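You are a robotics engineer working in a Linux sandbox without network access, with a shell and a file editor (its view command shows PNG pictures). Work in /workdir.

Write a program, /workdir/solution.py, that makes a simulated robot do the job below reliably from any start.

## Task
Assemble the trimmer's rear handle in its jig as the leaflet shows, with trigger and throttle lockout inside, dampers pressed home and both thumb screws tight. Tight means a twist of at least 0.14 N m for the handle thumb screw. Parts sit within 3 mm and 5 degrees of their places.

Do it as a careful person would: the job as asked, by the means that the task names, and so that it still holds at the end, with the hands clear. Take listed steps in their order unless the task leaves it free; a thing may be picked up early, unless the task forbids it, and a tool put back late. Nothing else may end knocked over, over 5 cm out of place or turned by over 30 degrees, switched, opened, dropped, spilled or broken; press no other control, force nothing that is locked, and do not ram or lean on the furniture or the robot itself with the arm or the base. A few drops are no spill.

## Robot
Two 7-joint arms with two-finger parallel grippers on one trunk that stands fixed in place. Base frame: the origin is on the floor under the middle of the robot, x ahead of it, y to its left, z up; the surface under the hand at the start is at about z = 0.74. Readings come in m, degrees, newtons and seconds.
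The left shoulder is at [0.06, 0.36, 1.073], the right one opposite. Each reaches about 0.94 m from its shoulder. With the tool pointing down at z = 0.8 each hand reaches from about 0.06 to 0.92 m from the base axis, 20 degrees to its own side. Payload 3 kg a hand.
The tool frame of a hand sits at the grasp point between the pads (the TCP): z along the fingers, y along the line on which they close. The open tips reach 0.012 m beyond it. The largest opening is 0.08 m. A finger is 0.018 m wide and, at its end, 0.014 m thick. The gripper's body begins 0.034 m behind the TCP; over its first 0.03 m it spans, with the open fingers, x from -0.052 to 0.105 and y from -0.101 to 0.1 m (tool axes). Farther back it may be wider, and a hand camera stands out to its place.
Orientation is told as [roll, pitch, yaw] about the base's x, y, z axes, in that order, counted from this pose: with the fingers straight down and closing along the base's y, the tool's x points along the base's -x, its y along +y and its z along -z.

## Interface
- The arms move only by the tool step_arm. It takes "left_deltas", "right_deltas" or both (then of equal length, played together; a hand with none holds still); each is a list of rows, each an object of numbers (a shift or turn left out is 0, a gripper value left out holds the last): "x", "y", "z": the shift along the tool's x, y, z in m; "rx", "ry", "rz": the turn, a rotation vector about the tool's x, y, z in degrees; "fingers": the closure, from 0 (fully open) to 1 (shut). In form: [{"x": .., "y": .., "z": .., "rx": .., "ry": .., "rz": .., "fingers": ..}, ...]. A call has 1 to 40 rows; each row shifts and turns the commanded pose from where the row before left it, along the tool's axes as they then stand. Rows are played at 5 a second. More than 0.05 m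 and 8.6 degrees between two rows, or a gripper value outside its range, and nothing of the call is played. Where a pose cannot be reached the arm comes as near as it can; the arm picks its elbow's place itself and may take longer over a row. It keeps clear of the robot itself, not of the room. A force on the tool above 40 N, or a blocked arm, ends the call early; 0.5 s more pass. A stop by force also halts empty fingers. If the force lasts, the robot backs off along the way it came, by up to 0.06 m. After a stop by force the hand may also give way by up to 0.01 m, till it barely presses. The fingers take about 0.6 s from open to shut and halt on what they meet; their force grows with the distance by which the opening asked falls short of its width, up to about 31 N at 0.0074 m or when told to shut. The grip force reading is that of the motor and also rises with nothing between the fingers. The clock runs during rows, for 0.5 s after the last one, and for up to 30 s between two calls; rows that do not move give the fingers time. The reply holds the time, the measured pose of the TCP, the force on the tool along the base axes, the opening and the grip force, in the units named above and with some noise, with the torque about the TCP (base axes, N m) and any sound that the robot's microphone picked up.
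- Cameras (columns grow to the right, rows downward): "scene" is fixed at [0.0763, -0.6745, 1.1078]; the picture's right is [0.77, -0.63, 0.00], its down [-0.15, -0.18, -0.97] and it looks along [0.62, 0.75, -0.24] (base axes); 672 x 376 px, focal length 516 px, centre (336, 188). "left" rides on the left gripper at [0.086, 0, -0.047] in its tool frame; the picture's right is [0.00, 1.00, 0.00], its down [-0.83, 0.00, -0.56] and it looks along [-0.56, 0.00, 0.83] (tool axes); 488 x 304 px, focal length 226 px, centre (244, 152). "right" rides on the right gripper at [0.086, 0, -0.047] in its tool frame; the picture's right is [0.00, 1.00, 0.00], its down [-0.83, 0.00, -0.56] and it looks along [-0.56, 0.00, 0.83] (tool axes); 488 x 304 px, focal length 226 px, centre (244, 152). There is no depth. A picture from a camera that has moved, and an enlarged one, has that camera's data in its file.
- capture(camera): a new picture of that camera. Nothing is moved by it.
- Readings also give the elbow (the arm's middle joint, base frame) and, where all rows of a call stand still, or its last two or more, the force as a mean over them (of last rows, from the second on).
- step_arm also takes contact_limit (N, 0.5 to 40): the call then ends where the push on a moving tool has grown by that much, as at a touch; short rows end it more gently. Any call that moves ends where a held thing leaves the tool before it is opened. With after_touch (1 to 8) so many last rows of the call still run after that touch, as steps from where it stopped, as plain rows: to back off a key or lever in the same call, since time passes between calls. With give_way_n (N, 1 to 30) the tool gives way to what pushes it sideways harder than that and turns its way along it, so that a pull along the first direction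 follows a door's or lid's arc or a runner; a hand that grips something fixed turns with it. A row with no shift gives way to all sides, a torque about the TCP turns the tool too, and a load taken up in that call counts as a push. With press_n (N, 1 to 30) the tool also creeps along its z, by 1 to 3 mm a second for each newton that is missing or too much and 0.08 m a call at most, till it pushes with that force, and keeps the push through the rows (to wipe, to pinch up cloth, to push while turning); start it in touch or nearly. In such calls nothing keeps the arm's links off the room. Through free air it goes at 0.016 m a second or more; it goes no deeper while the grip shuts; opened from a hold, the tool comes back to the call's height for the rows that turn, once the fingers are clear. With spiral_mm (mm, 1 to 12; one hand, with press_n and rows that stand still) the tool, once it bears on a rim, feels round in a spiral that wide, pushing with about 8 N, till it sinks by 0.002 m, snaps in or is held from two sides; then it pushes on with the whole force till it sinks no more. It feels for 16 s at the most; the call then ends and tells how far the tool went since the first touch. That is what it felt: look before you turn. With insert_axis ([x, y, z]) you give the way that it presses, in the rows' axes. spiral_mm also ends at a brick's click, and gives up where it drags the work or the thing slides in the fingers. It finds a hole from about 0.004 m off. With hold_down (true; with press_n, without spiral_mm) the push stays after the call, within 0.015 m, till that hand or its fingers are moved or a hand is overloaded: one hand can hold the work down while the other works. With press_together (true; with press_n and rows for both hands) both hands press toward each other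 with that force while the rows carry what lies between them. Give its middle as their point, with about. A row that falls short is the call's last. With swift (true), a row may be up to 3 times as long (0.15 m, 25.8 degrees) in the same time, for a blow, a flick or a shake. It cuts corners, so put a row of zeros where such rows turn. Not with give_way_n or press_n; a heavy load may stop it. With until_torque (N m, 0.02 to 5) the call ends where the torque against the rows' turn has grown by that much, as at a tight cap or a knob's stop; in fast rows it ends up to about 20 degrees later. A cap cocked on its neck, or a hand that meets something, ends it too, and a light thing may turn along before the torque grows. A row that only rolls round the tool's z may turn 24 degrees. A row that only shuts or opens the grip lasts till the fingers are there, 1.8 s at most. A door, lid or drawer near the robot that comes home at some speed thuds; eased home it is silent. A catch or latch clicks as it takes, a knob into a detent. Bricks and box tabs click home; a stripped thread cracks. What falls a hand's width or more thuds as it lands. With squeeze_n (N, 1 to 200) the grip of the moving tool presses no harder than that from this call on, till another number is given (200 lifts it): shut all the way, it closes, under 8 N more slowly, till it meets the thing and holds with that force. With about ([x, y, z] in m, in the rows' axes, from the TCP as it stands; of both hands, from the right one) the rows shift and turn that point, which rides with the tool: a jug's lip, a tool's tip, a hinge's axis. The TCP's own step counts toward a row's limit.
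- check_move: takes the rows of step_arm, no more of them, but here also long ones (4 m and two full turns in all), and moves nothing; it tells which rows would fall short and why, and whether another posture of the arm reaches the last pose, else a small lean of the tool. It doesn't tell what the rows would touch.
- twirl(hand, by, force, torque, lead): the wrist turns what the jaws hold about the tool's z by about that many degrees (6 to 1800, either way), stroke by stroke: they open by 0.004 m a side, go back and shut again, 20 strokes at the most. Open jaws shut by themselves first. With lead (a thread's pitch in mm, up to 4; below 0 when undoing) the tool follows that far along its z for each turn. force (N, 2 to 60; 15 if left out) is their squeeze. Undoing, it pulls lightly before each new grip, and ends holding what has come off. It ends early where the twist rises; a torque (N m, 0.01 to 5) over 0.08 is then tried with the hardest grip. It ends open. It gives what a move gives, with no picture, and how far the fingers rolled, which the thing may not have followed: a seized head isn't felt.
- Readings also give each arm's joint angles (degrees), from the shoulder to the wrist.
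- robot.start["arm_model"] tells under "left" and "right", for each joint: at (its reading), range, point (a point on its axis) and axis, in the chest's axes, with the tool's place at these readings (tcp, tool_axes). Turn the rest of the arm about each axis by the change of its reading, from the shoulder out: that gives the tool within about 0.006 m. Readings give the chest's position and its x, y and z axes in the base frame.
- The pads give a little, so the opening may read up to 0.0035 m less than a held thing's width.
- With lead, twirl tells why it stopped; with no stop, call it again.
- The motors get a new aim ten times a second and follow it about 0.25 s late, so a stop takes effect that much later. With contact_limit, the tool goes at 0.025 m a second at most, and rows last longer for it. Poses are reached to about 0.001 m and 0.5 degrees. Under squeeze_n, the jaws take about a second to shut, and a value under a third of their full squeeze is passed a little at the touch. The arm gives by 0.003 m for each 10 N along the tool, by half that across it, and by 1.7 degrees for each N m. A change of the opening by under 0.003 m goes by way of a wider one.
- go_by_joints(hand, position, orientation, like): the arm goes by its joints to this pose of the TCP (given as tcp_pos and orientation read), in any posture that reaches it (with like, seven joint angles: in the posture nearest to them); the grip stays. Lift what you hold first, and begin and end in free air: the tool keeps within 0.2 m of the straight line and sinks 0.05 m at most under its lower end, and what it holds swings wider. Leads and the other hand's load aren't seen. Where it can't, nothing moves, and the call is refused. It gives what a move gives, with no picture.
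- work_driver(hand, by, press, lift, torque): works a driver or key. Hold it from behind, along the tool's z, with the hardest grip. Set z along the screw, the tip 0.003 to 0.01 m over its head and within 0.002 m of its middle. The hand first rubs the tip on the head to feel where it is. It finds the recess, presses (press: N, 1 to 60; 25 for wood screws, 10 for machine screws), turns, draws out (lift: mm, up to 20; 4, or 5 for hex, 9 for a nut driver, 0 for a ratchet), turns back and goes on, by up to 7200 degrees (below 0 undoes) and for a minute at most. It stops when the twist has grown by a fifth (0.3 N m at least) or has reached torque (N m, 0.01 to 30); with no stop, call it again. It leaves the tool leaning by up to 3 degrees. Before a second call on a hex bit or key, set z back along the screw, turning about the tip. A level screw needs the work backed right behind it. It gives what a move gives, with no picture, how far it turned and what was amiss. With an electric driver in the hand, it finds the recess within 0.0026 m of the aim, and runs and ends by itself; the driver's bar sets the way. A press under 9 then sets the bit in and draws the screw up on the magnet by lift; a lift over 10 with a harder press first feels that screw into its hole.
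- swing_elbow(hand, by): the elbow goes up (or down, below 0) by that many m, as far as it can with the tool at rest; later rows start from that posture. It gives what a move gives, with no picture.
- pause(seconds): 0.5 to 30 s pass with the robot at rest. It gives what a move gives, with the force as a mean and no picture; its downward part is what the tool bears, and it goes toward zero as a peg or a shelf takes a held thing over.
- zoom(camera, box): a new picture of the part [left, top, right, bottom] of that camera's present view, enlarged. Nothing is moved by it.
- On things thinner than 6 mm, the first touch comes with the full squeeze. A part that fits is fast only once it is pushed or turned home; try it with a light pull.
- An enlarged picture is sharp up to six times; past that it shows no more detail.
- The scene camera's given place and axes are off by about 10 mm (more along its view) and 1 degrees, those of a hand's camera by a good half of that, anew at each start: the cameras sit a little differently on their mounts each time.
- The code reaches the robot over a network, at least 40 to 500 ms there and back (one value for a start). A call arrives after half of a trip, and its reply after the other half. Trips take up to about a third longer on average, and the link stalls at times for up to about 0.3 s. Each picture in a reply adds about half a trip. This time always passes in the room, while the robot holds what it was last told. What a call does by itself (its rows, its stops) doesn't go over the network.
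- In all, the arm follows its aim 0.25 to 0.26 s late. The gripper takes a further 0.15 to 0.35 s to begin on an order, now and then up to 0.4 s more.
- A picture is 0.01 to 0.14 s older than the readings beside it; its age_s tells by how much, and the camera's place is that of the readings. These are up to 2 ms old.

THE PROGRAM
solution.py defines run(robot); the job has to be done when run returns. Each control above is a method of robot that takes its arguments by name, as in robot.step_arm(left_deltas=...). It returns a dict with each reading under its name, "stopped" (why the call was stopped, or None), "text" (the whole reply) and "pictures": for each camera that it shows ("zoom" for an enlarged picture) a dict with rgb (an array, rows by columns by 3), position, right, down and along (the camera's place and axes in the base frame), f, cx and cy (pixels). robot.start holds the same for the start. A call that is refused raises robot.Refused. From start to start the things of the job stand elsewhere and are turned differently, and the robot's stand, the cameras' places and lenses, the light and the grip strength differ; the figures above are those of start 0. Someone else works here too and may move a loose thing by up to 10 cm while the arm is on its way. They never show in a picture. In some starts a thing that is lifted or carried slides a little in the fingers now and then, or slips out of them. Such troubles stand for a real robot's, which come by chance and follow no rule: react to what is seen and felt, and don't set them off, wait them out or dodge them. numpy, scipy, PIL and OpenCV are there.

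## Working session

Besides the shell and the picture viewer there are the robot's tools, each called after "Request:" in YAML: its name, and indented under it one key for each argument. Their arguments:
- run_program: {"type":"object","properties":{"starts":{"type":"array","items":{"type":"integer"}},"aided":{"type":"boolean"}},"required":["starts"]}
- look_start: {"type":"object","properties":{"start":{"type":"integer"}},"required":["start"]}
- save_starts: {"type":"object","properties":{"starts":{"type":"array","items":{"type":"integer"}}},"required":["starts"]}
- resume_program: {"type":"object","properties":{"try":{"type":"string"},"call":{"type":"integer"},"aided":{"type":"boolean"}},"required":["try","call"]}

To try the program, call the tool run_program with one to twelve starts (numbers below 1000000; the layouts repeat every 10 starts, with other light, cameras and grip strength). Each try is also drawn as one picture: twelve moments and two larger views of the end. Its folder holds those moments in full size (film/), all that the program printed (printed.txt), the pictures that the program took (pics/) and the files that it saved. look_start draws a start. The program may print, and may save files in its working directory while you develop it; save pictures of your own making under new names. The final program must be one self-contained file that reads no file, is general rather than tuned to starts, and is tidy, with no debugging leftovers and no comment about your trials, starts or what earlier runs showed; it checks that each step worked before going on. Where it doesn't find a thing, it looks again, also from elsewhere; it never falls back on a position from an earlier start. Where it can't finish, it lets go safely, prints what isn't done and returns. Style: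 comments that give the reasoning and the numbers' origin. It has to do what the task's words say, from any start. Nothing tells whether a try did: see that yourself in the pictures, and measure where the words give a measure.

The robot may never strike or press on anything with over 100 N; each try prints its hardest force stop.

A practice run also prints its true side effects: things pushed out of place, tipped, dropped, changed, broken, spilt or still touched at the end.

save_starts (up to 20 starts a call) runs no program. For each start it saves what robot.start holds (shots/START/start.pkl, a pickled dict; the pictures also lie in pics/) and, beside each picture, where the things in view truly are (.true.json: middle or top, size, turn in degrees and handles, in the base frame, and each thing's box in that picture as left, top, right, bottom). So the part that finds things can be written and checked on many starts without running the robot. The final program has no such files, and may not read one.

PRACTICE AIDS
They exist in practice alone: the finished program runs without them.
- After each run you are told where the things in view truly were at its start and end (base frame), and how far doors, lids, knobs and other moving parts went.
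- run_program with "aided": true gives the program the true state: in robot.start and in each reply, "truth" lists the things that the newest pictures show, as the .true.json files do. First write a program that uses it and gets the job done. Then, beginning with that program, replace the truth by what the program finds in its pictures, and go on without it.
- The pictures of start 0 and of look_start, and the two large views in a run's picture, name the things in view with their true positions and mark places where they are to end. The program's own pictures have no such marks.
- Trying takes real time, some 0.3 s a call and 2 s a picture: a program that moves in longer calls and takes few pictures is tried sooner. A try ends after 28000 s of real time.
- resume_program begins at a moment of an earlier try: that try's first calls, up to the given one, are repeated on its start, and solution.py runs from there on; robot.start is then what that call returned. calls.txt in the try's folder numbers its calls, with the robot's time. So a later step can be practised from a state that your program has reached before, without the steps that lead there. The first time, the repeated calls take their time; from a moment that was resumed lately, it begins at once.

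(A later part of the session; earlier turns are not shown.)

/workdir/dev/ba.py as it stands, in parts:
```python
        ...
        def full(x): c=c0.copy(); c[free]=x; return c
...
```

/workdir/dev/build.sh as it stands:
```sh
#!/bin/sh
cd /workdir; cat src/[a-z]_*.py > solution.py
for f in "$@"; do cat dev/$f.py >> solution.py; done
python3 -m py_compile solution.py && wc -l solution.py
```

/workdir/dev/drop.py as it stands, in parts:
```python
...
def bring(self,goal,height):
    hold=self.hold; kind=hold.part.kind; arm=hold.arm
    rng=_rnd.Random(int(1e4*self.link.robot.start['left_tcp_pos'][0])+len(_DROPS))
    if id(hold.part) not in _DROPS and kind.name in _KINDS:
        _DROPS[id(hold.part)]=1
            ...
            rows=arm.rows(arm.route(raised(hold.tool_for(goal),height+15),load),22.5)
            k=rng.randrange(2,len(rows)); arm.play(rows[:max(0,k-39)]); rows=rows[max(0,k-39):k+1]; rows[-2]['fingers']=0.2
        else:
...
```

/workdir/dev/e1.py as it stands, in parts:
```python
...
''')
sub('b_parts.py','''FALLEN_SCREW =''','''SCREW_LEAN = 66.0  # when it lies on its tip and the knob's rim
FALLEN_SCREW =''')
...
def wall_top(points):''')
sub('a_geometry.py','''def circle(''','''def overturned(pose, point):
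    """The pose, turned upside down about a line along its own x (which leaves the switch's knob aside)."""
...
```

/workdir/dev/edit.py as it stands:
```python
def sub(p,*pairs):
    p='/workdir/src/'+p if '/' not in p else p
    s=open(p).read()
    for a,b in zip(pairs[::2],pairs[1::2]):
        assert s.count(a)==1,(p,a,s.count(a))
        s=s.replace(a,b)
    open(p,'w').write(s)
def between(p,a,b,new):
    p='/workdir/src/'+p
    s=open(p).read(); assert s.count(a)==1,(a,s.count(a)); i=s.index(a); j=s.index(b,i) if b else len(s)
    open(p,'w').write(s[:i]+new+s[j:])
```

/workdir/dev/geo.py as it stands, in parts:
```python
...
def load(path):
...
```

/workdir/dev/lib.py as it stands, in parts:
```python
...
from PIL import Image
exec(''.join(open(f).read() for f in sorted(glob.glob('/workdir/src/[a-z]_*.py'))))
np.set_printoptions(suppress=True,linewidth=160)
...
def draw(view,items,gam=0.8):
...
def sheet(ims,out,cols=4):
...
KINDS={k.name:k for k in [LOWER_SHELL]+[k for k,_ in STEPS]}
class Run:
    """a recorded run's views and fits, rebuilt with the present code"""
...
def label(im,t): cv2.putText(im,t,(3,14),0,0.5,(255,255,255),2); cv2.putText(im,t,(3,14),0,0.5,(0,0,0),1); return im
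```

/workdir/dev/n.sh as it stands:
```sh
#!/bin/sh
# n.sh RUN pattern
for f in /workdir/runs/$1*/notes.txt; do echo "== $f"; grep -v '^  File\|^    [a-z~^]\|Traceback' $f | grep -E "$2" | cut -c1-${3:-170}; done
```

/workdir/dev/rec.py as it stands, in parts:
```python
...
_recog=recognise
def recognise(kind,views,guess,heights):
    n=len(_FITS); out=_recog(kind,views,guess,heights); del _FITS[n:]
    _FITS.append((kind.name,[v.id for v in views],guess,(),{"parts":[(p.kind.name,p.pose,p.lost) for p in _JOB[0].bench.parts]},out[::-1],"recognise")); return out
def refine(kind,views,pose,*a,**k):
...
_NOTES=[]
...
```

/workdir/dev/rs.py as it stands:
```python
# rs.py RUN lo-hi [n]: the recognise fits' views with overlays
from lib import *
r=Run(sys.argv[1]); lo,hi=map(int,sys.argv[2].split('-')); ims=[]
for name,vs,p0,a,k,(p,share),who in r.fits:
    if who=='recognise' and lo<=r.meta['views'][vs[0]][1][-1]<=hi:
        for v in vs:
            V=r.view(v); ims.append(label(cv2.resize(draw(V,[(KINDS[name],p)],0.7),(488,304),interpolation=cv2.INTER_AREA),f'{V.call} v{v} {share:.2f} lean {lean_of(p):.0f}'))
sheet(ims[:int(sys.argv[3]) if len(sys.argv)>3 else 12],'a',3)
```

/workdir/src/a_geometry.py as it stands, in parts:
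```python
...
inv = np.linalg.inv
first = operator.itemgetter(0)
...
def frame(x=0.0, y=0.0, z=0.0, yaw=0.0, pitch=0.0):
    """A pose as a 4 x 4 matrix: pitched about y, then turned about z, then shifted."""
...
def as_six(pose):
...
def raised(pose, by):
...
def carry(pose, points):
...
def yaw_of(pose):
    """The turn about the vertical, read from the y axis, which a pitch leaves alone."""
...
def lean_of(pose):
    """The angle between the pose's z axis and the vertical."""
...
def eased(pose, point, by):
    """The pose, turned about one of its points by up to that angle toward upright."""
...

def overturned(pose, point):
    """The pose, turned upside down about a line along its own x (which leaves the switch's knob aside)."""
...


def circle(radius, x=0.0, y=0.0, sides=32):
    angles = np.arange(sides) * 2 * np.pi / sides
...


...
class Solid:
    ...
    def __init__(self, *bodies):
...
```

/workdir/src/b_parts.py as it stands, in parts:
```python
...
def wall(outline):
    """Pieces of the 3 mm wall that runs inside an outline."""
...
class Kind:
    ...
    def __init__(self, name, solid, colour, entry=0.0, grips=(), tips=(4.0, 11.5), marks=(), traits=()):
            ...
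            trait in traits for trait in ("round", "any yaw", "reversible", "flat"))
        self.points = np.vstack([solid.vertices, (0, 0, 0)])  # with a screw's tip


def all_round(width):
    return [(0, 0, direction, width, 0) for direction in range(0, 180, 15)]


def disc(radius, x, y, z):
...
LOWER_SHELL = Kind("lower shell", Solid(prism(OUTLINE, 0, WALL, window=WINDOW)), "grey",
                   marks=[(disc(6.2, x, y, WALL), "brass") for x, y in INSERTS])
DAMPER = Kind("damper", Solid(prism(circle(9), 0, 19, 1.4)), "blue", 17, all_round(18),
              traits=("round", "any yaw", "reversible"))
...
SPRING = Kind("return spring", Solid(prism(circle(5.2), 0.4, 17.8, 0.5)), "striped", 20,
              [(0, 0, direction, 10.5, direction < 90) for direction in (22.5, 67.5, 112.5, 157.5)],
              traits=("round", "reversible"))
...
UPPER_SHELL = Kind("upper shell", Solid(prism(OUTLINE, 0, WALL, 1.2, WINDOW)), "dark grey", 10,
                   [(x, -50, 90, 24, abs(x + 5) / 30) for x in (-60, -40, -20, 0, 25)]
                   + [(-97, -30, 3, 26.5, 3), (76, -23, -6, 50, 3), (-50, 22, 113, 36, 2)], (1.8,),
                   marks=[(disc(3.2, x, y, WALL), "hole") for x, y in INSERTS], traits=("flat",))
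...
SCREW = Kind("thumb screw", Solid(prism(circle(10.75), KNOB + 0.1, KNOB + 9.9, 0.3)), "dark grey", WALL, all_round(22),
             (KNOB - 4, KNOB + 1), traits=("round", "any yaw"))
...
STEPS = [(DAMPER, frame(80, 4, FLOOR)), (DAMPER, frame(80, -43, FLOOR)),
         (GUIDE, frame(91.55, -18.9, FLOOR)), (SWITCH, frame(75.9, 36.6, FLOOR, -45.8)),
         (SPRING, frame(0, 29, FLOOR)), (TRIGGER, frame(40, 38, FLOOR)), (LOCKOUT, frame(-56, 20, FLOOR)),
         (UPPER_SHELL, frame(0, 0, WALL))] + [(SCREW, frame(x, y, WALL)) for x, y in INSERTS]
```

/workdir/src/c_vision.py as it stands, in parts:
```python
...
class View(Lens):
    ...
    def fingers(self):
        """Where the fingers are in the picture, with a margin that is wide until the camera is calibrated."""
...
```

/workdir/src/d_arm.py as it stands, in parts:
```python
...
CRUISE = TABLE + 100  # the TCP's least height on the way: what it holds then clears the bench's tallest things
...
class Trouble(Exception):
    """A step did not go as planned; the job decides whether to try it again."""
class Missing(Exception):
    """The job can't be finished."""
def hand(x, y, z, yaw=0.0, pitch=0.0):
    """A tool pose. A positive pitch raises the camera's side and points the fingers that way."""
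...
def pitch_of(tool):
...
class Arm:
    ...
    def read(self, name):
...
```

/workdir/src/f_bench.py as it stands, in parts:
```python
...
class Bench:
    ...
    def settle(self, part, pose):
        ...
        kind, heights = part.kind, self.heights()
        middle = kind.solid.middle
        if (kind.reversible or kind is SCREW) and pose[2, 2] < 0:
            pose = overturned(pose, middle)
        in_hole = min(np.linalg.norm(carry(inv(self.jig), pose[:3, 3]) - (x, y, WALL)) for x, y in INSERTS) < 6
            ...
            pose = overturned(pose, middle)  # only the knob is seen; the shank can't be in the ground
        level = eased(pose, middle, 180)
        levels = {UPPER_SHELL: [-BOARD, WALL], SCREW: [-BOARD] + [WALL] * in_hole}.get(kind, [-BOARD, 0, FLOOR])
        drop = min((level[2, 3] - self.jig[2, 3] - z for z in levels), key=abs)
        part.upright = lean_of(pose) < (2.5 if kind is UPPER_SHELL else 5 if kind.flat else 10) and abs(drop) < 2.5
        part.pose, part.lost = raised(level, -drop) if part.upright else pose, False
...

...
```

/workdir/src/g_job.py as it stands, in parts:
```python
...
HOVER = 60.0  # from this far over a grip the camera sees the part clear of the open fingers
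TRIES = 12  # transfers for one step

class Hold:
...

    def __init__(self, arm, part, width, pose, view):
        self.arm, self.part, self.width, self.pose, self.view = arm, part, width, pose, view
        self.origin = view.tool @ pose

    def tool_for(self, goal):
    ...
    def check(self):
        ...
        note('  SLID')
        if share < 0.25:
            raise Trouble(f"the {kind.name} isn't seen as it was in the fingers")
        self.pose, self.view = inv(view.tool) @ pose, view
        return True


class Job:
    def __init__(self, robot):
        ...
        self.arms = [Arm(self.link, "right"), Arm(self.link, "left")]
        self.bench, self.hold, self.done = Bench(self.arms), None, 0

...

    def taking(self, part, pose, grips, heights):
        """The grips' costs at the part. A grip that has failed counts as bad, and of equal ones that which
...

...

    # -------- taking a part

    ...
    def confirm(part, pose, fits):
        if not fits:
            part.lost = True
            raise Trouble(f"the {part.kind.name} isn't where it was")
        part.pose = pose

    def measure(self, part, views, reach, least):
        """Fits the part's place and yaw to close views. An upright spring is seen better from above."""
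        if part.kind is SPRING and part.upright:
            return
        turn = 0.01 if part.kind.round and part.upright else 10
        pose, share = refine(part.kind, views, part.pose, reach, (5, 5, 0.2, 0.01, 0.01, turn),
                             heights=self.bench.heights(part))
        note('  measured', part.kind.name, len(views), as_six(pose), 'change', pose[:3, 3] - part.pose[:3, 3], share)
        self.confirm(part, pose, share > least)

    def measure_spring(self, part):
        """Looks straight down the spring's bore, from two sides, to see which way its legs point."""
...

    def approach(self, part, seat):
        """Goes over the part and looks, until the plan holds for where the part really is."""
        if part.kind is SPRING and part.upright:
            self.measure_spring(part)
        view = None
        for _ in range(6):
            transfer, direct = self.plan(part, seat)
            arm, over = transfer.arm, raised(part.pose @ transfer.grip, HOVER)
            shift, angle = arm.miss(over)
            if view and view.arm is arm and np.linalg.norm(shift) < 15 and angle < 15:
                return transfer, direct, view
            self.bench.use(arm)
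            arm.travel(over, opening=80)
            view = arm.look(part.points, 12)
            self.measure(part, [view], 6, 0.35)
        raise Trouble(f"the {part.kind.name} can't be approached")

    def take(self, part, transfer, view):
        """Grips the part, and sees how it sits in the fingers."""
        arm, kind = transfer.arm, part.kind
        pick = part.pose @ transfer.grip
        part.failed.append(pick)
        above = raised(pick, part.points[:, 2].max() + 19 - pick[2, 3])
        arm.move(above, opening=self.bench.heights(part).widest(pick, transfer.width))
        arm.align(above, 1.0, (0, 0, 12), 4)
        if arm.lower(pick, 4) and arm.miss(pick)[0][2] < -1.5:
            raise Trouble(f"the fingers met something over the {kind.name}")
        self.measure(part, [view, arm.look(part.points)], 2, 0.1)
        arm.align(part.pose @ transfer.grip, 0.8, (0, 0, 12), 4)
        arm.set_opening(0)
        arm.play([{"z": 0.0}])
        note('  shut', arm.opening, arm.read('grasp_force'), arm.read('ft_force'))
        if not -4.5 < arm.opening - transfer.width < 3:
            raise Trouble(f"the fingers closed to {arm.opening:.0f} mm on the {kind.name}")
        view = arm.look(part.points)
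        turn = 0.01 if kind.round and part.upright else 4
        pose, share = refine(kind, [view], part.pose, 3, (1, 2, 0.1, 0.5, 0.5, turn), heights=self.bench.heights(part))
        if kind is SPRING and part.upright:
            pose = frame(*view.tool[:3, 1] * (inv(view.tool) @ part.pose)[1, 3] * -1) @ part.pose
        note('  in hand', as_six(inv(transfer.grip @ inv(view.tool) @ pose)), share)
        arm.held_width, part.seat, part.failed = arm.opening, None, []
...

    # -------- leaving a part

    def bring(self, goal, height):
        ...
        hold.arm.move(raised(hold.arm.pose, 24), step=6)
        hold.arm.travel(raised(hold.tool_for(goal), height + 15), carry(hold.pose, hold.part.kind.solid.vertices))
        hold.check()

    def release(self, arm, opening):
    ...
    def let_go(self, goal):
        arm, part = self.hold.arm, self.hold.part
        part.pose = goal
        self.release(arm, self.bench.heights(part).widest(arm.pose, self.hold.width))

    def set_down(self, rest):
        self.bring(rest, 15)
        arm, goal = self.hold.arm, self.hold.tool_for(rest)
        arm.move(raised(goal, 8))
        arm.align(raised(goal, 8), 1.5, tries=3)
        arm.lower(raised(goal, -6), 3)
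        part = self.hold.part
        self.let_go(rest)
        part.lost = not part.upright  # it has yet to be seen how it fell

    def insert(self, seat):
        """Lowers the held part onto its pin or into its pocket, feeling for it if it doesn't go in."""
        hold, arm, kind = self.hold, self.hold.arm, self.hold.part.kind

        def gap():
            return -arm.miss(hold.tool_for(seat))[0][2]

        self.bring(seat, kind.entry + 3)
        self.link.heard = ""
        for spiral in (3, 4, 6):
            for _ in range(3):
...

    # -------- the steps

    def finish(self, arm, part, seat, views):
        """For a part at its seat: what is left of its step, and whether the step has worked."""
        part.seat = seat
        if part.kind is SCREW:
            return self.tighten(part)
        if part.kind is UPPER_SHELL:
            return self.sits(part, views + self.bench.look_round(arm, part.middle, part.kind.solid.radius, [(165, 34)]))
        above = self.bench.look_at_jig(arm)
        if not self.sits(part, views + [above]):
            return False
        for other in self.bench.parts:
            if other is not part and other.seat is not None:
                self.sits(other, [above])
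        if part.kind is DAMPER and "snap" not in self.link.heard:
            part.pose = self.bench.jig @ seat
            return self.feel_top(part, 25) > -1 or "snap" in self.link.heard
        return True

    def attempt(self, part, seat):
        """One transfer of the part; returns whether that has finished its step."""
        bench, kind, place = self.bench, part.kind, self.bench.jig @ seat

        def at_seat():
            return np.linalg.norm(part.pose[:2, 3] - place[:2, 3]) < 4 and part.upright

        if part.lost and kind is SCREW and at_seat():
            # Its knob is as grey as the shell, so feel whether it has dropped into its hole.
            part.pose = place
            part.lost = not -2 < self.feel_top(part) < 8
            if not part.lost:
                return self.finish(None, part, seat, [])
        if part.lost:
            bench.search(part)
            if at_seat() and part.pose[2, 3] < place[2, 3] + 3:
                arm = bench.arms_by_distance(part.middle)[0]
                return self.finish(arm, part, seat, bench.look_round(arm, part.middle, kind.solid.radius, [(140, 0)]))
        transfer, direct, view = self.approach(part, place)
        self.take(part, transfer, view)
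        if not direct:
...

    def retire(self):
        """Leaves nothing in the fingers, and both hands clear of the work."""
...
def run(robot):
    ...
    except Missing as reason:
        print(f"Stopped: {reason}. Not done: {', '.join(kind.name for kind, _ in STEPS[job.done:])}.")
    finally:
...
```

```bash
cd /workdir/dev; cat > e2.py <<'EOF'
from edit import *
between('a_geometry.py','def overturned(','def circle(','')
sub('b_parts.py','''  # with a screw's tip
''','''  # with a screw's tip

    def overturned(self, pose):
        """The pose upside down, with the same outline: the switch's button lies along y, the guide's rod along x."""
        middle = self.solid.middle
        return pose @ frame(*middle) @ np.diag([-1.0, 1, -1, 1] if middle[1] > 1 else [1.0, -1, -1, 1]) @ frame(*-middle)
''')
s=open('/workdir/src/f_bench.py').read().replace('overturned(pose, middle)','kind.overturned(pose)').replace('''        middle = kind.solid.middle
        if (kind.rev''','''        if (kind.rev''').replace('level = eased(pose, middle, 180)','level = eased(pose, kind.solid.middle, 180)'); open('/workdir/src/f_bench.py','w').write(s)
between('g_job.py','    def taking(','    # -------- taking a part','''    def habits(self, part, tools):
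        """Further costs of tool poses at the part. A grip that has failed counts as bad, and of equal ones
        that which a hand is already over comes first."""
        costs = np.array([np.abs(arm.twist(tools) - arm.twist(arm.pose)) / 400
                          + 0.6 * (np.linalg.norm(tools[:, :3] - raised(arm.pose, -HOVER)[:3], axis=(1, 2)) > 20)
                          for arm in self.arms])
        for failed in part.failed:
            costs += 6 * (np.linalg.norm((tools - failed)[:, :3] * (20, 20, 20, 1), axis=(1, 2)) < 10)
        return costs

    def plan(self, part, seat):
        """The part's next transfer, and whether it ends at the seat."""
        heights = self.bench.heights(part)
        # At the seat the fingers stay over the lower shell's wall.
        walled = Heights(heights.grid).stamp(LOWER_SHELL.solid, self.bench.jig)
        for planner in [self.plan_upright] * part.upright + [self.plan_toppled]:
            transfer, direct = planner(part, seat, heights, walled)
            if np.isfinite(transfer.cost):
                note('plan', part.kind.name, transfer.arm.side, 'direct' if direct else f'via {transfer.goal[:2, 3].round()} lean {lean_of(transfer.goal):.0f}', 'cost', transfer.cost, 'pitch', pitch_of(part.pose @ transfer.grip), pitch_of(transfer.goal @ (transfer.grip if transfer.held is None else inv(transfer.held))), 'yaw', yaw_of(transfer.grip), 'grip', transfer.grip[:3, 3], transfer.width)
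                return transfer, direct
        raise Trouble(f"there is no way to take the {part.kind.name}")

    def plan_upright(self, part, seat, heights, walled):
        """Straight to the seat where one grip serves at both ends, else to a free spot from which one does."""
        kind, arms, grips = part.kind, self.arms, upright_grips(part.kind)
        taking = grips.costs_at(part.pose, heights, arms) + self.habits(part, part.pose @ grips.tools)
        seating = grips.costs_at(seat, walled, arms, 0.5)
        best, direct = best_transfer(grips, arms, taking, seat, seating, kind.any_yaw), True
        detour = 5.0 if kind is not SCREW else 15.0  # a screw stands badly on its tip
        if best.cost > detour + 3:
            for rest in self.bench.rests(part, heights)[::12 if kind.any_yaw else 1]:
                there = grips.costs_at(rest, heights, arms)
                away = best_transfer(grips, arms, taking, rest, there, kind.any_yaw)
                cost = detour + away.cost + best_transfer(grips, arms, there, seat, seating, kind.any_yaw).cost
                if cost < best.cost - 0.2:
                    best, direct = away._replace(cost=cost), False
        return best, direct

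    def plan_toppled(self, part, seat, heights, walled):
        """A part that lies or leans is taken with the tool tipped one way, and left on the bare table with
        it tipped the other way. A screw that lies on its tip and its rim goes straight to its hole."""
        kind, best = part.kind, Transfer(np.inf, *[None] * 4)
        grips = toppled_grips(kind, part.pose)
        if not grips:
            return best, False
        picks, helds, widths, costs = grips
        taking = grip_costs(picks, widths, heights, self.arms) + self.habits(part, picks) + costs

        def cheapest(costs, goals_for, room, least):
            found = best
            for arm, own in zip(self.arms, costs):
                for k in own.argsort()[:40]:
                    if own[k] < found.cost:
                        goals = goals_for(k)
                        total = own[k] + grip_costs(goals @ inv(helds[k]), np.full(len(goals), widths[k]), room, [arm], least)[0]
                        if total.min() < found.cost - 0.2:
                            found = Transfer(total.min(), arm, inv(part.pose) @ picks[k], widths[k], goals[total.argmin()], helds[k])
            return found

        if kind is SCREW and lean_of(part.pose) < 80 and abs(part.pose[2, 3] - heights.at(part.pose[:3, 3])) < 4:
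            seats = np.array([seat @ frame(yaw=yaw) for yaw in range(0, 360, 15)])
            tilt = np.degrees(np.arccos(-helds[:, 2, 2].clip(-1, 1)))  # the tool's lean at the seat
            transfer = cheapest(taking + np.where(tilt < 50, tilt / 20, np.inf), lambda _: seats, walled, 1)
            if np.isfinite(transfer.cost):
                return transfer, True
        leaving, pitches, lifts = righting(kind, helds)
        spots = self.bench.rests(part, heights)

        def goals_for(k):
            tipped = hand(0, 0, lifts[k], 0, pitches[k]) @ helds[k]
            return np.array(spots) @ frame(*kind.solid.middle[:2] - carry(tipped, kind.solid.middle)[:2]) @ tipped

        return cheapest(taking + leaving, goals_for, heights, PLAYS[0]) if spots else best, False

''')
between('g_job.py','    def measure(self, part, views','    def measure_spring','''    def measure(self, part, views, reach, least):
        """Fits an upright part's place and yaw to close views. The spring is seen better from above."""
        if part.kind is not SPRING:
            pose, share = refine(part.kind, views, part.pose, reach, (5, 5, 0.2, 0.01, 0.01, 0.01 if part.kind.round else 10),
                                 heights=self.bench.heights(part))
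            note('  measured', part.kind.name, len(views), as_six(pose), 'change', pose[:3, 3] - part.pose[:3, 3], share)
            self.confirm(part, pose, share > least)

''')
between('g_job.py','    def approach(','    # -------- leaving a part','''    def approach(self, part, seat):
        """Goes over the part and looks, until the plan holds for where the part really is. One that has
        toppled has only just been looked at from all sides."""
        if part.kind is SPRING and part.upright:
            self.measure_spring(part)
        view = None
        for _ in range(6):
            transfer, direct = self.plan(part, seat)
            arm, over = transfer.arm, raised(part.pose @ transfer.grip, HOVER)
            shift, angle = arm.miss(over)
            if view and view.arm is arm and np.linalg.norm(shift) < 15 and angle < 15:
                return transfer, direct, view
            self.bench.use(arm)
            arm.travel(over, opening=80)
            if transfer.held is not None:
                return transfer, direct, None
            view = arm.look(part.points, 12)
            self.measure(part, [view], 6, 0.35)
        raise Trouble(f"the {part.kind.name} can't be approached")

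    def take(self, part, transfer, view):
        """Grips the part, and sees how it sits in the fingers."""
        arm, kind, upright = transfer.arm, part.kind, transfer.held is None
        pick = part.pose @ transfer.grip
        part.failed.append(pick)
        above = raised(pick, max(part.points[:, 2].max() + 19 - pick[2, 3], 5))
        arm.move(above, opening=self.bench.heights(part).widest(pick, transfer.width))
        arm.align(above, 1.0, (0, 0, 12), 4)
        part.lost = not upright  # if this fails, it may well have been nudged
        if arm.lower(pick, 4) and arm.miss(pick)[0][2] < -1.5:
            raise Trouble(f"the fingers met something over the {kind.name}")
        if upright:
            self.measure(part, [view, arm.look(part.points)], 2, 0.1)
        arm.align(part.pose @ transfer.grip, 0.8, (0, 0, 12), 4)
        arm.set_opening(0)
        arm.play([{"z": 0.0}])
        note('  shut', arm.opening, arm.read('grasp_force'), arm.read('ft_force'))
        if not (-4.5 < arm.opening - transfer.width < 3 if upright else arm.opening > 0.4 * transfer.width):
            part.lost = True
            raise Trouble(f"the fingers closed to {arm.opening:.0f} mm on the {kind.name}")
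        view, held = arm.look(part.points), transfer.held
        if upright and kind is SPRING:  # the fingers have only centred it
            held = inv(view.tool) @ part.pose
            held[1, 3] = 0
        elif upright:
            pose, share = refine(kind, [view], part.pose, 3, (1, 2, 0.1, 0.5, 0.5, 0.01 if kind.round else 4), heights=self.bench.heights(part))
            note('  in hand', as_six(inv(transfer.grip @ inv(view.tool) @ pose)), share)
            held = inv(view.tool) @ pose
        arm.held_width, part.seat, part.done, part.lost, part.failed = arm.opening, None, False, False, []
        self.hold = Hold(arm, part, transfer.width, held, view, upright)

''')
sub('g_job.py','def __init__(self, arm, part, width, pose, view):','def __init__(self, arm, part, width, pose, view, upright):',
 '''        self.origin = view.tool @ pose
''','''        self.origin, self.upright = view.tool @ pose, upright
''',
 '''        if share < 0.25:
''','''        if share < 0.25:
            self.upright = False
''',
 'self.bench, self.hold, self.done = Bench(self.arms), None, 0','''self.bench, self.hold = Bench(self.arms), None
        self.shaken = False  # whether something has fallen since the parts in the jig were last checked''',
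 '''hold.part.kind.solid.vertices))
        hold.check()
''','''hold.part.kind.points))
''',
 '''        self.bring(seat, kind.entry + 3)
''','''        self.bring(seat, kind.entry + 3)
        hold.check()
''',
 '''        part.pose = goal
''','''        part.pose, part.upright = goal, lean_of(goal) < 1
''')
between('g_job.py','    def set_down(','    def insert(','''    def set_down(self, rest):
        """Leaves the held part on the table, by touch. Unless it was taken upright, it is left from
        higher up, and it has yet to be seen how it then lies."""
        hold, arm = self.hold, self.hold.arm
        self.bring(rest, 15)
        if hold.upright:
            hold.check()
        goal, (over, under) = hold.tool_for(rest), (8, 6) if hold.upright else (20, 1.5)
        arm.move(raised(goal, over))
        arm.align(raised(goal, over), 1.5, tries=3)
        arm.lower(raised(goal, -under), 3)
        self.let_go(rest)
        hold.part.lost = not hold.upright

''')
between('g_job.py','    # -------- the steps','    def retire(','''    # -------- the steps

    def inspect(self, arm, views=(), first=None):
        """Looks down on the open jig, and takes up again the step of any part that has left its seat."""
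        above = self.bench.look_at_jig(arm)
        self.shaken = False
        for part in self.bench.known:
            if part.seat is not None:
                part.done = self.sits(part, [*views, above] if part is first else [above])

    def finish(self, arm, part, seat, views):
        """For a part at its seat: what is left of its step, and whether the step has worked."""
        part.seat = seat
        if part.kind is SCREW:
            return self.tighten(part)
        if part.kind is UPPER_SHELL:
            return self.sits(part, views + self.bench.look_round(arm, part.middle, part.kind.solid.radius, [(165, 34)]))
        self.inspect(arm, views, part)
        if part.done and part.kind is DAMPER and "snap" not in self.link.heard:
            part.pose, part.done = self.bench.jig @ seat, False
            return self.feel_top(part, 25) > -1 or "snap" in self.link.heard
        return part.done

    def attempt(self, kind, seat):
        """One transfer toward that step. A part that is astray comes before another of its kind."""
        bench, place = self.bench, self.bench.jig @ seat
        part = min((part for part in bench.parts if part.kind is kind and not part.done), key=lambda part: (
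            not part.lost, part.upright and part.pose[2, 3] < bench.table + 1, np.linalg.norm(part.middle - place[:3, 3])))
        arm = bench.arms_by_distance(place[:3, 3])[0]
        if part.lost:
            part.seat = None
            bench.search(part)
            for other, own in STEPS:  # it may have fallen right into a seat
                shift = carry(inv(bench.jig @ own), part.pose[:3, 3])
                if other is kind and part.upright and np.linalg.norm(shift) < 4:
                    self.link.heard = ""
                    part.done = self.finish(arm, part, own, bench.look_round(arm, part.middle, kind.solid.radius, [(140, 0)]))
                    return
        if kind is UPPER_SHELL and self.shaken and part.pose[2, 3] < bench.table + 1:
            self.inspect(arm)
            return
        transfer, direct, view = self.approach(part, place)
        self.take(part, transfer, view)
        if direct:
            self.insert(transfer.goal)
            part.done = self.finish(transfer.arm, part, seat, [transfer.arm.look(part.points)])
        else:
            self.set_down(transfer.goal)

    def recover(self):
        """After trouble: puts what is still held back where it came from, and lifts the hands clear."""
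        hold = self.hold
        if hold and hold.arm.held_width:
            self.set_down(hold.origin)
        elif hold:  # the arm stops some 50 mm beyond the place where a part slipped out
            pose = hold.arm.pose @ hold.pose
            back = hold.origin[:2, 3] - pose[:2, 3]
            hold.part.pose, hold.part.lost = frame(*back * 50 / max(50, np.linalg.norm(back))) @ pose, True
            self.hold, self.shaken = None, True
        for arm in self.arms:
            if arm.pose[2, 3] < CRUISE - 5:
                if arm.read("grasp_force") > 5:
                    arm.set_opening(arm.opening + 7)
                arm.move(raised(arm.pose, CRUISE - arm.pose[2, 3]), step=15)

    def open_steps(self):
        return [k for k, (_, seat) in enumerate(STEPS) if not any(part.done and part.seat is seat for part in self.bench.parts)]

    def assemble(self):
        """Works at the first step that is open, until none is."""
        tries = collections.Counter()
        while self.open_steps():
            step = self.open_steps()[0] if self.bench.others is not None else "survey"
            if tries[step] == (4 if step == "survey" else TRIES):
                raise Missing(f"{tries[step]} tries have failed")
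            tries[step] += 1
            try:
                self.recover()
                if step == "survey":
                    self.bench.survey(25 * (tries[step] - 1))
                else:
                    self.attempt(*STEPS[step])
            except Trouble as trouble:
                print(f"Trying again: {trouble}.")
                note('TROUBLE', trouble)

''')
sub('g_job.py',"kind.name for kind, _ in STEPS[job.done:]","STEPS[k][0].name for k in job.open_steps()",'TRIES = 12 ','TRIES = 20 ',
 '''        if not fits:
            part.lost = True
''','''        if not fits:
            part.lost, part.done = True, False
''')
sub('/workdir/dev/rec.py','''def recognise(kind,views,guess,heights):
    n=len(_FITS); out=_recog(kind,views,guess,heights); del _FITS[n:]''','''def recognise(kind,views,guess,heights):
    n=len(_FITS); out=_recog(kind,views,guess,heights); del _FITS[n:]; _NOTES[:]=[l for l in _NOTES if '   start' not in l]''')
sub('/workdir/dev/rs.py',"[(KINDS[name],p)]","[] if p is None else [(KINDS[name],p)]","lean {lean_of(p):.0f}","lean {0 if p is None else lean_of(p):.0f}")
EOF
./py e2.py; ./build.sh rec; cat > t31.py <<'EOF'
# offline: search logic on recorded views
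from lib import *
def setup(r,i):
    j=r.job; b=j.bench; b.others,b.bare=r.meta['others'],r.meta['bare']
    name,vs,p0,a,k,out,who=r.fits[i]
    b.parts=[Part(KINDS[n],p,l) for n,p,l in k['parts']]
    return b
r=Run('018_start2')
for i,f in enumerate(r.fits):
    if f[6]=='recognise':
        b=setup(r,i); kind=KINDS[f[0]]; part=[p for p in b.parts if p.kind is kind and p.lost][0]
        views=b.conceal([r.view(v) for v in f[1]]); pt=carry(f[2],kind.solid.middle)
        def note(*a): pass
        t=time.time(); s,p=recognise(kind,views,pt,b.heights())
        print(views[0].call,kind.name,pt.round(),round(s,2),None if p is None else (carry(p,kind.solid.middle).round(1),round(lean_of(p))),round(time.time()-t,1))
        if s>0.5:
            b.settle(part,p); note=print; t=time.time()
            for a in r.job.arms: a.room=Heights(b.others)
            try: r.job.plan(part,b.jig@[s for k,s in STEPS if k is kind][0])
            except Trouble as e: print(e)
            print('   plan time',round(time.time()-t,1))
EOF
./py t31.py
```

```text
1926 solution.py
   start 0.73 share 0.6783625730994152 score 0.8278026 [ 714.04708759 -402.02030751  742.75059754] 89.84464195511123
   start 0.73 share 0.6153846153846154 score 0.8252823 [ 714.08872344 -401.99636529  742.76373245] 90.04122646381322
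   start 0.74 share 0.6410256410256411 score 0.8268425 [ 714.00742161 -402.00100843  742.75214094] 90.00744625494468
   start 0.75 share 0.672514619883041 score 0.8221484 [ 713.97132515 -402.01732292  742.75230886] 89.89017442284153
   start 0.78 share 0.6168831168831169 score 0.8272302 [ 714.05534864 -401.99917991  742.74318745] 90.05209239586699
   start 0.78 share 0.672514619883041 score 0.82888824 [ 714.00283066 -402.01722446  742.74068628] 89.85595082888985
   start 0.78 share 0.788235294117647 score 0.8420265 [ 714.04028402 -401.93294648  751.46772412] 90.5734760056024
   start 0.78 share 0.7869822485207101 score 0.83364135 [ 714.02724256 -402.09671775  751.42284886] 91.38437414584438
169 stop switch [ 714. -400.  749.] 0.82 (array([ 714. , -401.9,  751.5]), 91) 15.7Traceback (most recent call last):
  File "/workdir/dev/t31.py", line 17, in <module>
    b.settle(part,p); note=print; t=time.time()
    ~~~~~~~~^^^^^^^^
  File "<string>", line 1351, in settle
TypeError: can't multiply sequence by non-int of type 'numpy.bool'
```

```bash
cd /workdir/dev; sed -i 's/SCREW: \[-BOARD\] + \[WALL\] \* in_hole}/SCREW: [WALL if in_hole else -BOARD]}/' ../src/f_bench.py; sed -i 's/        def note(\*a): pass/        note=lambda *a: None/' t31.py; sed -i "s/^exec(''.join/exec(''.join/" lib.py; sed -i 's/^from lib import \*/exec(open("lib.py").read())/' t31.py; ./py t31.py 2>&1 | cut -c1-200
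```

```text
169 stop switch [ 714. -400.  749.] 0.82 (array([ 714. , -401.9,  751.5]), 91) 16.1
plan stop switch right via [ 653. -306.] lean 167 cost 16.733315507158462 pitch 48.00000000000001 -29.999999999999996 yaw 90.065885873776 grip [-0.00995907  8.69618437  5.44665252] 20.0
   plan time 0.9
198 stop switch [ 695. -272.  749.] 0.84 (array([ 691.7, -271.4,  751.5]), 92) 16.0
plan stop switch right via [ 651. -252.] lean 10 cost 17.287687649012245 pitch 48.00000000000001 -29.999999999999996 yaw -89.83104094967429 grip [-0.02554675  8.56146607 12.86660653] 20.0
   plan time 0.7
234 stop switch [ 650. -249.  749.] 0.92 (array([ 649.9, -249.4,  749.7]), 0) 14.4
Traceback (most recent call last):
  File "/workdir/dev/t31.py", line 19, in <module>
    try: r.job.plan(part,b.jig@[s for k,s in STEPS if k is kind][0])
         ~~~~~~~~~~^^^^^^^^^^^^^^^^^^^^^^^^^^^^^^^^^^^^^^^^^^^^^^^^^
  File "<string>", line 1517, in plan
TypeError: can't multiply sequence by non-int of type 'numpy.bool'
```

```bash
cd /workdir/dev; sed -i 's/part.upright = lean_of(pose) < (2.5 if kind is UPPER_SHELL else 5 if kind.flat else 10) and abs(drop) < 2.5/part.upright = bool(lean_of(pose) < (2.5 if kind is UPPER_SHELL else 5 if kind.flat else 10) and abs(drop) < 2.5)/' ../src/f_bench.py; ./py t31.py 2>&1 | cut -c1-200 | tail -n +7; ./py truth.py 018_start2 "stop switch" 150-300 | cut -c1-120 | awk 'NR%3==0' | head -20; ./py - <<'EOF'
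import pickle,glob
start,log=pickle.load(open(glob.glob('/workdir/runs/018_start2/log.pkl')[0],'rb'))
for i in (168,234):
    T=log[i][2]['truth']; T=T if isinstance(T,list) else T.get('things',T)
    print([t for t in T if 'switch' in t['name']])
EOF
```

```text
234 stop switch [ 650. -249.  749.] 0.92 (array([ 649.9, -249.4,  749.7]), 0) 15.4
plan stop switch right direct cost 4.446274614414312 pitch 12.00000000000022 12.000931589949047 yaw -90.0 grip [ 0.         -1.93810229 24.38128551] 20.0
   plan time 0.1
352 throttle lockout [658.  27. 750.] 0.91 (array([658. ,  26.2, 750.2]), 1) 30.5
plan throttle lockout right direct cost 4.280721606283013 pitch 12.000000000000558 12.001244958761625 yaw -123.5 grip [ 5.18766674  8.27053128 24.38128551] 15.3
   plan time 0.1
385 throttle lockout [ 810. -178.  761.] 0.81 (array([ 798.6, -142.7,  772.8]), 18) 30.3
plan throttle lockout right via [692. -73.] lean 5 cost 3.3764302963362924 pitch 6.000000000000001 2.1809634856066697e-16 yaw -123.04494273068445 grip [ 5.58917546 10.00808854 11.39303791] 21.3
   plan time 0.6
391 throttle lockout [ 790. -110.  779.] 0.85 (array([ 798.6, -142.7,  772.8]), 19) 29.3
plan throttle lockout right via [692. -73.] lean 5 cost 3.4876565119060414 pitch 5.999999999999997 -2.42839428092456e-16 yaw -123.13155236670701 grip [ 5.5726668  10.00749609 11.38769659] 21.3
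   plan time 0.4
397 throttle lockout [ 859. -182.  766.] 0.34 (array([ 818. , -144.8,  760.3]), 113) 27.2
437 throttle lockout [ 802. -175.  757.] 0.82 (array([ 798.6, -142.7,  772.9]), 19) 30.7
plan throttle lockout right via [692. -73.] lean 4 cost 3.4792828811505303 pitch 6.0 5.035389560821024e-16 yaw -122.9339838072558 grip [ 5.58260156 10.02390484 11.38909655] 21.3
   plan time 0.5
444 throttle lockout [ 795. -113.  774.] 0.83 (array([ 798.7, -143. ,  773. ]), 18) 31.6
plan throttle lockout right via [692. -73.] lean 5 cost 3.4103102023040606 pitch 5.999999999999999 -1.1259442898167688e-15 yaw -123.31721357784046 grip [ 5.57264996  9.98632795 11.38989783] 21.3
   plan time 0.6
157 step_arm 274.4 [(715, -395, 774, -2.0, 1)]
185 step_arm 333.7 [(692, -272, 751, -71.0, 90)]
216 step_arm 395.2 [(649, -250, 759, 30.0, 19)]
219 step_arm 399.3 [(650, -249, 749, 30.0, 0)]
249 step_arm 458.7 [(857, -285, 790, -136.0, 0)]
254 step_arm 465.0 [(860, -284, 765, -135.0, 0)]
[{'name': 'stop switch', 'centre': [0.714, -0.402, 0.751], 'size': [0.02, 0.022, 0.018], 'yaw': -2.0, 'tilt': 90, 'foot_top_z': [0.74, 0.762]}]
[{'name': 'stop switch', 'centre': [0.65, -0.249, 0.749], 'size': [0.02, 0.022, 0.018], 'yaw': 30.0, 'tilt': 0, 'foot_top_z': [0.74, 0.758]}]
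```

```bash
cd /workdir/dev; cat > t32.py <<'EOF'
from lib import *
r=Run('018_start2'); ims=[]
for f in r.fits:
    if f[6]=='recognise' and f[0]=='stop switch':
        for v in f[1]:
            V=r.view(v); ims.append(label(cv2.resize(draw(V,[],0.6),(420,262),interpolation=cv2.INTER_AREA),f'{V.call}'))
sheet(ims[:9],'a',3)
EOF
./py t32.py
```

```text
(no output)
```

View /workdir/pics/a.png

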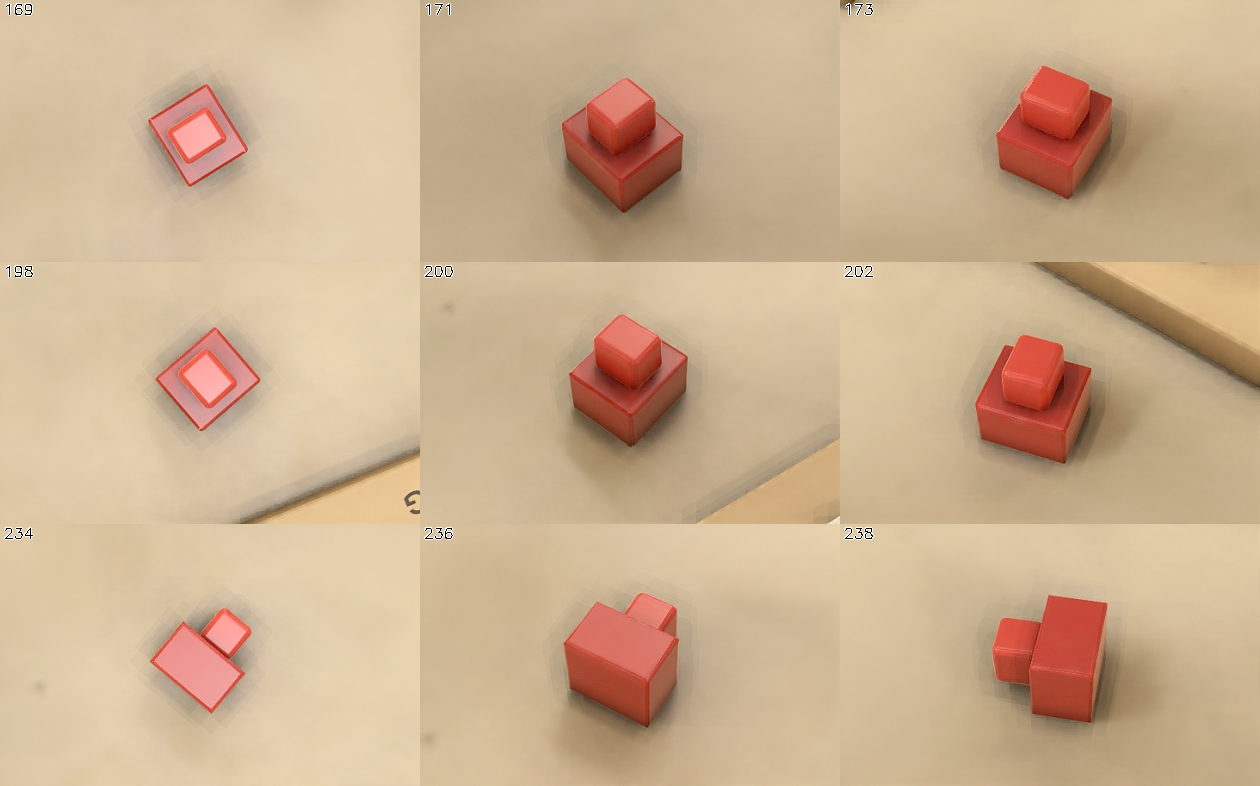

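```bash
cd /workdir/dev; cat > e3.py <<'EOF'
from edit import *
sub('/workdir/dev/drop.py',"""    rng=_rnd.Random(int(1e4*self.link.robot.start['left_tcp_pos'][0])+len(_DROPS))
""","""    rng=_rnd.Random(int(1e4*self.link.robot.start['left_tcp_pos'][0])+len(_DROPS)+_SEED)
""","k=rng.randrange(2,len(rows));","k=rng.randrange(min(len(rows)-1,max(2,len(rows)//3)),len(rows));")
EOF
./py e3.py; cat > mk_drop.sh <<'EOF'
#!/bin/sh
# mk_drop.sh "kinds" "modes" seed
/workdir/dev/build.sh rec drop; echo "_KINDS='$1'.split(','); _MODES='$2'.split(','); _SEED=${3:-0}" >> /workdir/solution.py
EOF
./mk_drop.sh "damper,cable guide,stop switch,return spring,trigger,throttle lockout,upper shell,thumb screw" "way"
```

```text
1953 solution.py
```

Request:
run_program:
  starts: [0,1]
  aided: true

```text
start 0: the program ran to its end; ended at 2257 s after 1064 calls; force stops 0; side effects: none; picture: runs/019_start0/film.png
truly, at the start (base frame, m): upper handle shell middle [0.823, 0.277, 0.747], turned 61.0 degrees; throttle trigger middle [0.604, 0.191, 0.749], turned 40.0 degrees; throttle lockout lever middle [0.582, 0.339, 0.749], turned 49.0 degrees; return spring middle [0.758, -0.198, 0.749], turned 31.0 degrees; stop switch middle [0.83, -0.155, 0.749], turned -46.0 degrees; throttle cable guide middle [0.629, -0.225, 0.749], turned -140.0 degrees; vibration damper middle [0.671, -0.248, 0.749], turned 23.0 degrees; vibration damper middle [0.722, -0.23, 0.749], turned 90.0 degrees; handle thumb screw middle [0.899, -0.304, 0.757], turned -135.0 degrees; handle thumb screw middle [0.893, -0.139, 0.757], turned 56.0 degrees; line eyelet middle [0.665, -0.41, 0.75], turned -90.0 degrees; screw block middle [0.85, -0.25, 0.753], turned -90.0 degrees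; line eyelet middle [0.665, -0.485, 0.75], turned -84.0 degrees; line head housing middle [0.795, -0.48, 0.761], turned -80.0 degrees; lower handle shell middle [0.769, 0.001, 0.763], turned -90.0 degrees; feed spring middle [0.67, -0.59, 0.747], turned -90.0 degrees
truly, at the end (base frame, m): upper handle shell middle [0.823, 0.277, 0.747], turned 61.0 degrees; throttle trigger middle [0.62, 0.069, 0.755], turned 150.0 degrees; throttle lockout lever middle [0.582, 0.339, 0.749], turned 49.0 degrees; return spring middle [0.797, -0.005, 0.765], turned -90.0 degrees; stop switch middle [0.809, -0.084, 0.765], turned -135.0 degrees; throttle cable guide middle [0.751, -0.103, 0.765], turned -90.0 degrees; vibration damper middle [0.726, -0.085, 0.766], turned 56.0 degrees; vibration damper middle [0.773, -0.085, 0.766], turned -26.0 degrees; handle thumb screw middle [0.899, -0.304, 0.757], turned -135.0 degrees; handle thumb screw middle [0.893, -0.139, 0.757], turned 56.0 degrees; feed spring middle [0.67, -0.59, 0.747], turned -90.0 degrees; line eyelet middle [0.665, -0.485, 0.75], turned -84.0 degrees; line eyelet middle [0.665, -0.41, 0.75], turned -90.0 degrees; cracked pulley middle [0.795, 0.695, 0.756], turned -90.0 degrees; line head housing middle [0.795, -0.48, 0.761], turned -80.0 degrees; scrap tray middle [0.81, 0.86, 0.754], turned -90.0 degrees
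Trying again: the part has slipped out of the fingers.
Trying again: the part has slipped out of the fingers.
Trying again: the part has slipped out of the fingers.
Trying again: the part has slipped out of the fingers.
Trying again: the part has slipped out of the fingers.
Trying again: the part has slipped out of the fingers.
Stopped: 20 tries have failed. Not done: trigger, throttle lockout, upper shell, thumb screw, thumb screw.
calls 1064 cpu 739.2

start 1: the program ran to its end; ended at 1079 s after 659 calls; force stops 0; side effects: none; picture: runs/019_start1/film.png
truly, at the start (base frame, m): upper handle shell middle [0.943, 0.315, 0.747], turned -163.0 degrees; throttle trigger middle [0.684, 0.379, 0.749], turned 6.0 degrees; throttle lockout lever middle [0.657, 0.228, 0.749], turned 73.0 degrees; return spring middle [0.641, -0.15, 0.749], turned 121.0 degrees; stop switch middle [0.738, -0.27, 0.749], turned 87.0 degrees; throttle cable guide middle [0.884, -0.131, 0.749], turned -173.0 degrees; vibration damper middle [0.662, 0.107, 0.749], turned -43.0 degrees; vibration damper middle [0.587, -0.138, 0.749], turned -5.0 degrees; handle thumb screw middle [0.805, -0.152, 0.757], turned 81.0 degrees; handle thumb screw middle [0.786, -0.357, 0.757], turned -124.0 degrees; line eyelet middle [0.665, -0.41, 0.75], turned -90.0 degrees; screw block middle [0.85, -0.25, 0.753], turned -90.0 degrees; line eyelet middle [0.665, -0.485, 0.75], turned -84.0 degrees; lower handle shell middle [0.769, 0.001, 0.763], turned -90.0 degrees; line head housing middle [0.795, -0.48, 0.761], turned -80.0 degrees; feed spring middle [0.67, -0.59, 0.747], turned -90.0 degrees
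truly, at the end (base frame, m): upper handle shell middle [0.943, 0.315, 0.747], turned -163.0 degrees; throttle trigger middle [0.684, 0.379, 0.749], turned 6.0 degrees; throttle lockout lever middle [0.657, 0.228, 0.749], turned 73.0 degrees; return spring middle [0.743, 0.033, 0.757], turned -142.0 degrees; stop switch middle [0.808, -0.085, 0.765], turned -136.0 degrees; throttle cable guide middle [0.749, -0.102, 0.765], turned -91.0 degrees; vibration damper middle [0.725, -0.084, 0.766], turned 35.0 degrees; vibration damper middle [0.772, -0.085, 0.766], turned 111.0 degrees; handle thumb screw middle [0.805, -0.152, 0.757], turned 81.0 degrees; handle thumb screw middle [0.786, -0.357, 0.757], turned -124.0 degrees; feed spring middle [0.67, -0.59, 0.747], turned -90.0 degrees; line eyelet middle [0.665, -0.485, 0.75], turned -84.0 degrees; line eyelet middle [0.665, -0.41, 0.75], turned -90.0 degrees; cracked pulley middle [0.795, 0.695, 0.756], turned -90.0 degrees; line head housing middle [0.795, -0.48, 0.761], turned -80.0 degrees; scrap tray middle [0.81, 0.86, 0.754], turned -90.0 degrees
Trying again: the part has slipped out of the fingers.
Trying again: the part has slipped out of the fingers.
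Trying again: the part has slipped out of the fingers.
Trying again: the part has slipped out of the fingers.
Trying again: the part has slipped out of the fingers.
Stopped: the return spring is nowhere to be seen. Not done: return spring, trigger, throttle lockout, upper shell, thumb screw, thumb screw.
calls 659 cpu 391.6
```

```bash
cd /workdir/dev; ./n.sh 019 "DROPPED|TROUBLE|located|settled|stray|^... plan|standing" 130 | grep -v "plan.*direct" | awk '!/plan trigger/ || c++<6' | head -90; ./py truth.py 019_start1 "return spring" 540-700 | tail -3
```

```text
== /workdir/runs/019_start0/notes.txt
 83 DROPPED damper way
 84 TROUBLE the part has slipped out of the fingers
 94   stray [767.5 -170 745.29] 0.67
100   located damper 0.87 [766.63 -169.94 750.03] lean 0.63 yaw 5.19
100   settled damper True [766.63 -169.94 749.79] 0.00 0.24
136 DROPPED damper way
137 TROUBLE the part has slipped out of the fingers
149   stray [730 -70 757.29] 0.84
149   stray [725 -90 791.29] 0.75
155   located damper 0.41 [729.63 -80 772.7] lean 39.13 yaw -148.49
161   located damper 0.89 [727.7 -78.66 776.05] lean 44.20 yaw 58.36
161   settled damper False [727.7 -78.66 776.05] 44.20 10.26
161 plan damper right via [599. -39.] lean 8 cost 4.68 pitch 18.00 -18.00 yaw 30.59 grip [-2.09 -1.24 14.44] 18
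185   stray [600 -37.5 745.29] 0.64
191   located damper 0.94 [599.07 -39.47 750.2] lean 0.28 yaw -122.61
191   settled damper True [599.07 -39.47 749.79] 0.00 0.41
228 DROPPED cable guide way
229 TROUBLE the part has slipped out of the fingers
239   stray [752.5 -67.5 761.29] 0.39
239   stray [737.5 -92.5 791.29] 0.31
239   stray [675 -182.5 764.29] 0.31
245   located cable guide 0.66 [678.54 -177.63 749.88] lean 0.99 yaw -120.83
245   settled cable guide True [678.54 -177.63 749.29] 0.00 0.58
285 DROPPED stop switch way
286 TROUBLE the part has slipped out of the fingers
296   stray [820 -127.5 757.29] 0.79
296   stray [825 -152.5 779.29] 0.14
302   located stop switch 0.90 [822.58 -128.46 761.99] lean 1.87 yaw -77.94
302   settled stop switch True [822.58 -128.46 761.29] 0.00 0.69
340 DROPPED return spring way
341 TROUBLE the part has slipped out of the fingers
381   standing? [766.16 -152.05 740.29] 0.95 0.70
381   standing? [769.66 -104.45 740.29] 0.49 0.14
381   standing? [779.46 -105.15 740.29] 0.48 0.15
381   located return spring 1.00 [766.26 -152.35 749.39] lean 0.00 yaw 5.50
381   settled return spring True [766.26 -152.35 749.39] 0.00 -0.00
421 DROPPED trigger way
422 TROUBLE the part has slipped out of the fingers
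433   stray [570 162.5 745.29] 0.67
433   stray [562.5 122.5 745.29] 0.15
433   stray [735 90 761.29] 0.13
439   located trigger 0.91 [573.7 158.82 750.16] lean 179.70 yaw -30.36
439   settled trigger False [573.7 158.82 750.16] 179.70 0.37
439 plan trigger left via [626.  90.] lean 90 cost 38.09 pitch 48.00 -42.00 yaw 40.20 grip [-23.82 -41.02 0.84] 17.50
465   stray [620 80 745.29] 0.63
465   stray [737.5 90 757.29] 0.14
465   stray [580 72.5 745.29] 0.12
471   located trigger 0.94 [620.46 79.43 755.04] lean 89.33 yaw -97.74
471   settled trigger False [620.46 79.43 755.04] 89.33 5.24
471 plan trigger right via [597.  82.] lean 90 cost 22.04 pitch 0.00 0.00 yaw -105.12 grip [-19.07 -39.22 9.48] 19.00
499   stray [617.5 80 745.29] 0.63
499   stray [650 55 745.29] 0.17
499   stray [737.5 90 757.29] 0.14
505   located trigger 0.95 [619.67 79.91 755.25] lean 91.32 yaw 59.60
505   settled trigger False [619.67 79.91 755.25] 91.32 5.46
505 plan trigger right via [597.  82.] lean 90 cost 22.03 pitch -0.00 -0.00 yaw 75.07 grip [-19.07 -39.21 9.55] 19.00
537   stray [617.5 80 745.29] 0.63
537   stray [650 55 745.29] 0.18
537   stray [737.5 90 757.29] 0.14
543   located trigger 0.95 [619.8 79.2 755.16] lean 91.28 yaw 59.13
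543   settled trigger False [619.8 79.2 755.16] 91.28 5.37
543 plan trigger right via [597.  82.] lean 90 cost 22.03 pitch 0.00 0.00 yaw 75.14 grip [-19.07 -39.21 9.54] 19.00
571   stray [617.5 80 745.29] 0.63
571   stray [650 55 745.29] 0.15
571   stray [737.5 90 757.29] 0.14
577   located trigger 0.94 [618.26 80 754.88] lean 91.27 yaw 60.23
577   settled trigger False [618.26 80 754.88] 91.27 5.09
577 plan trigger right via [597.  82.] lean 90 cost 22.03 pitch 0.00 0.00 yaw 75.09 grip [-19.07 -39.21 9.54] 19.00
604   stray [620 77.5 745.29] 0.63
604   stray [737.5 90 757.29] 0.14
604   stray [652.5 52.5 745.29] 0.13
610   located trigger 0.95 [619.98 78.69 755.01] lean 91.22 yaw 59.89
610   settled trigger False [619.98 78.69 755.01] 91.22 5.22
610 plan trigger right via [597.  72.] lean 90 cost 22.03 pitch 0.00 -0.00 yaw 75.05 grip [-19.07 -39.22 9.54] 19.00
636   stray [620 70 745.29] 0.63
636   stray [737.5 90 757.29] 0.14
636   stray [650 42.5 745.29] 0.12
642   located trigger 0.95 [619.2 70.92 755.21] lean 91.30 yaw 59.37
642   settled trigger False [619.2 70.92 755.21] 91.30 5.42
669   stray [617.5 70 745.29] 0.63
669   stray [650 45 745.29] 0.16
669   stray [737.5 90 757.29] 0.14
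675   located trigger 0.95 [619.17 69.98 755.04] lean 91.38 yaw 59.28
675   settled trigger False [619.17 69.98 755.04] 91.38 5.25
703   stray [620 70 745.29] 0.63
703   stray [650 42.5 745.29] 0.15
703   stray [737.5 90 757.29] 0.14
709   located trigger 0.96 [620.25 69.52 754.88] lean 91.29 yaw 59.28
709   settled trigger False [620.25 69.52 754.88] 91.29 5.09
540 zoom  [(743, 33, 757, -142.0, 90)]
```

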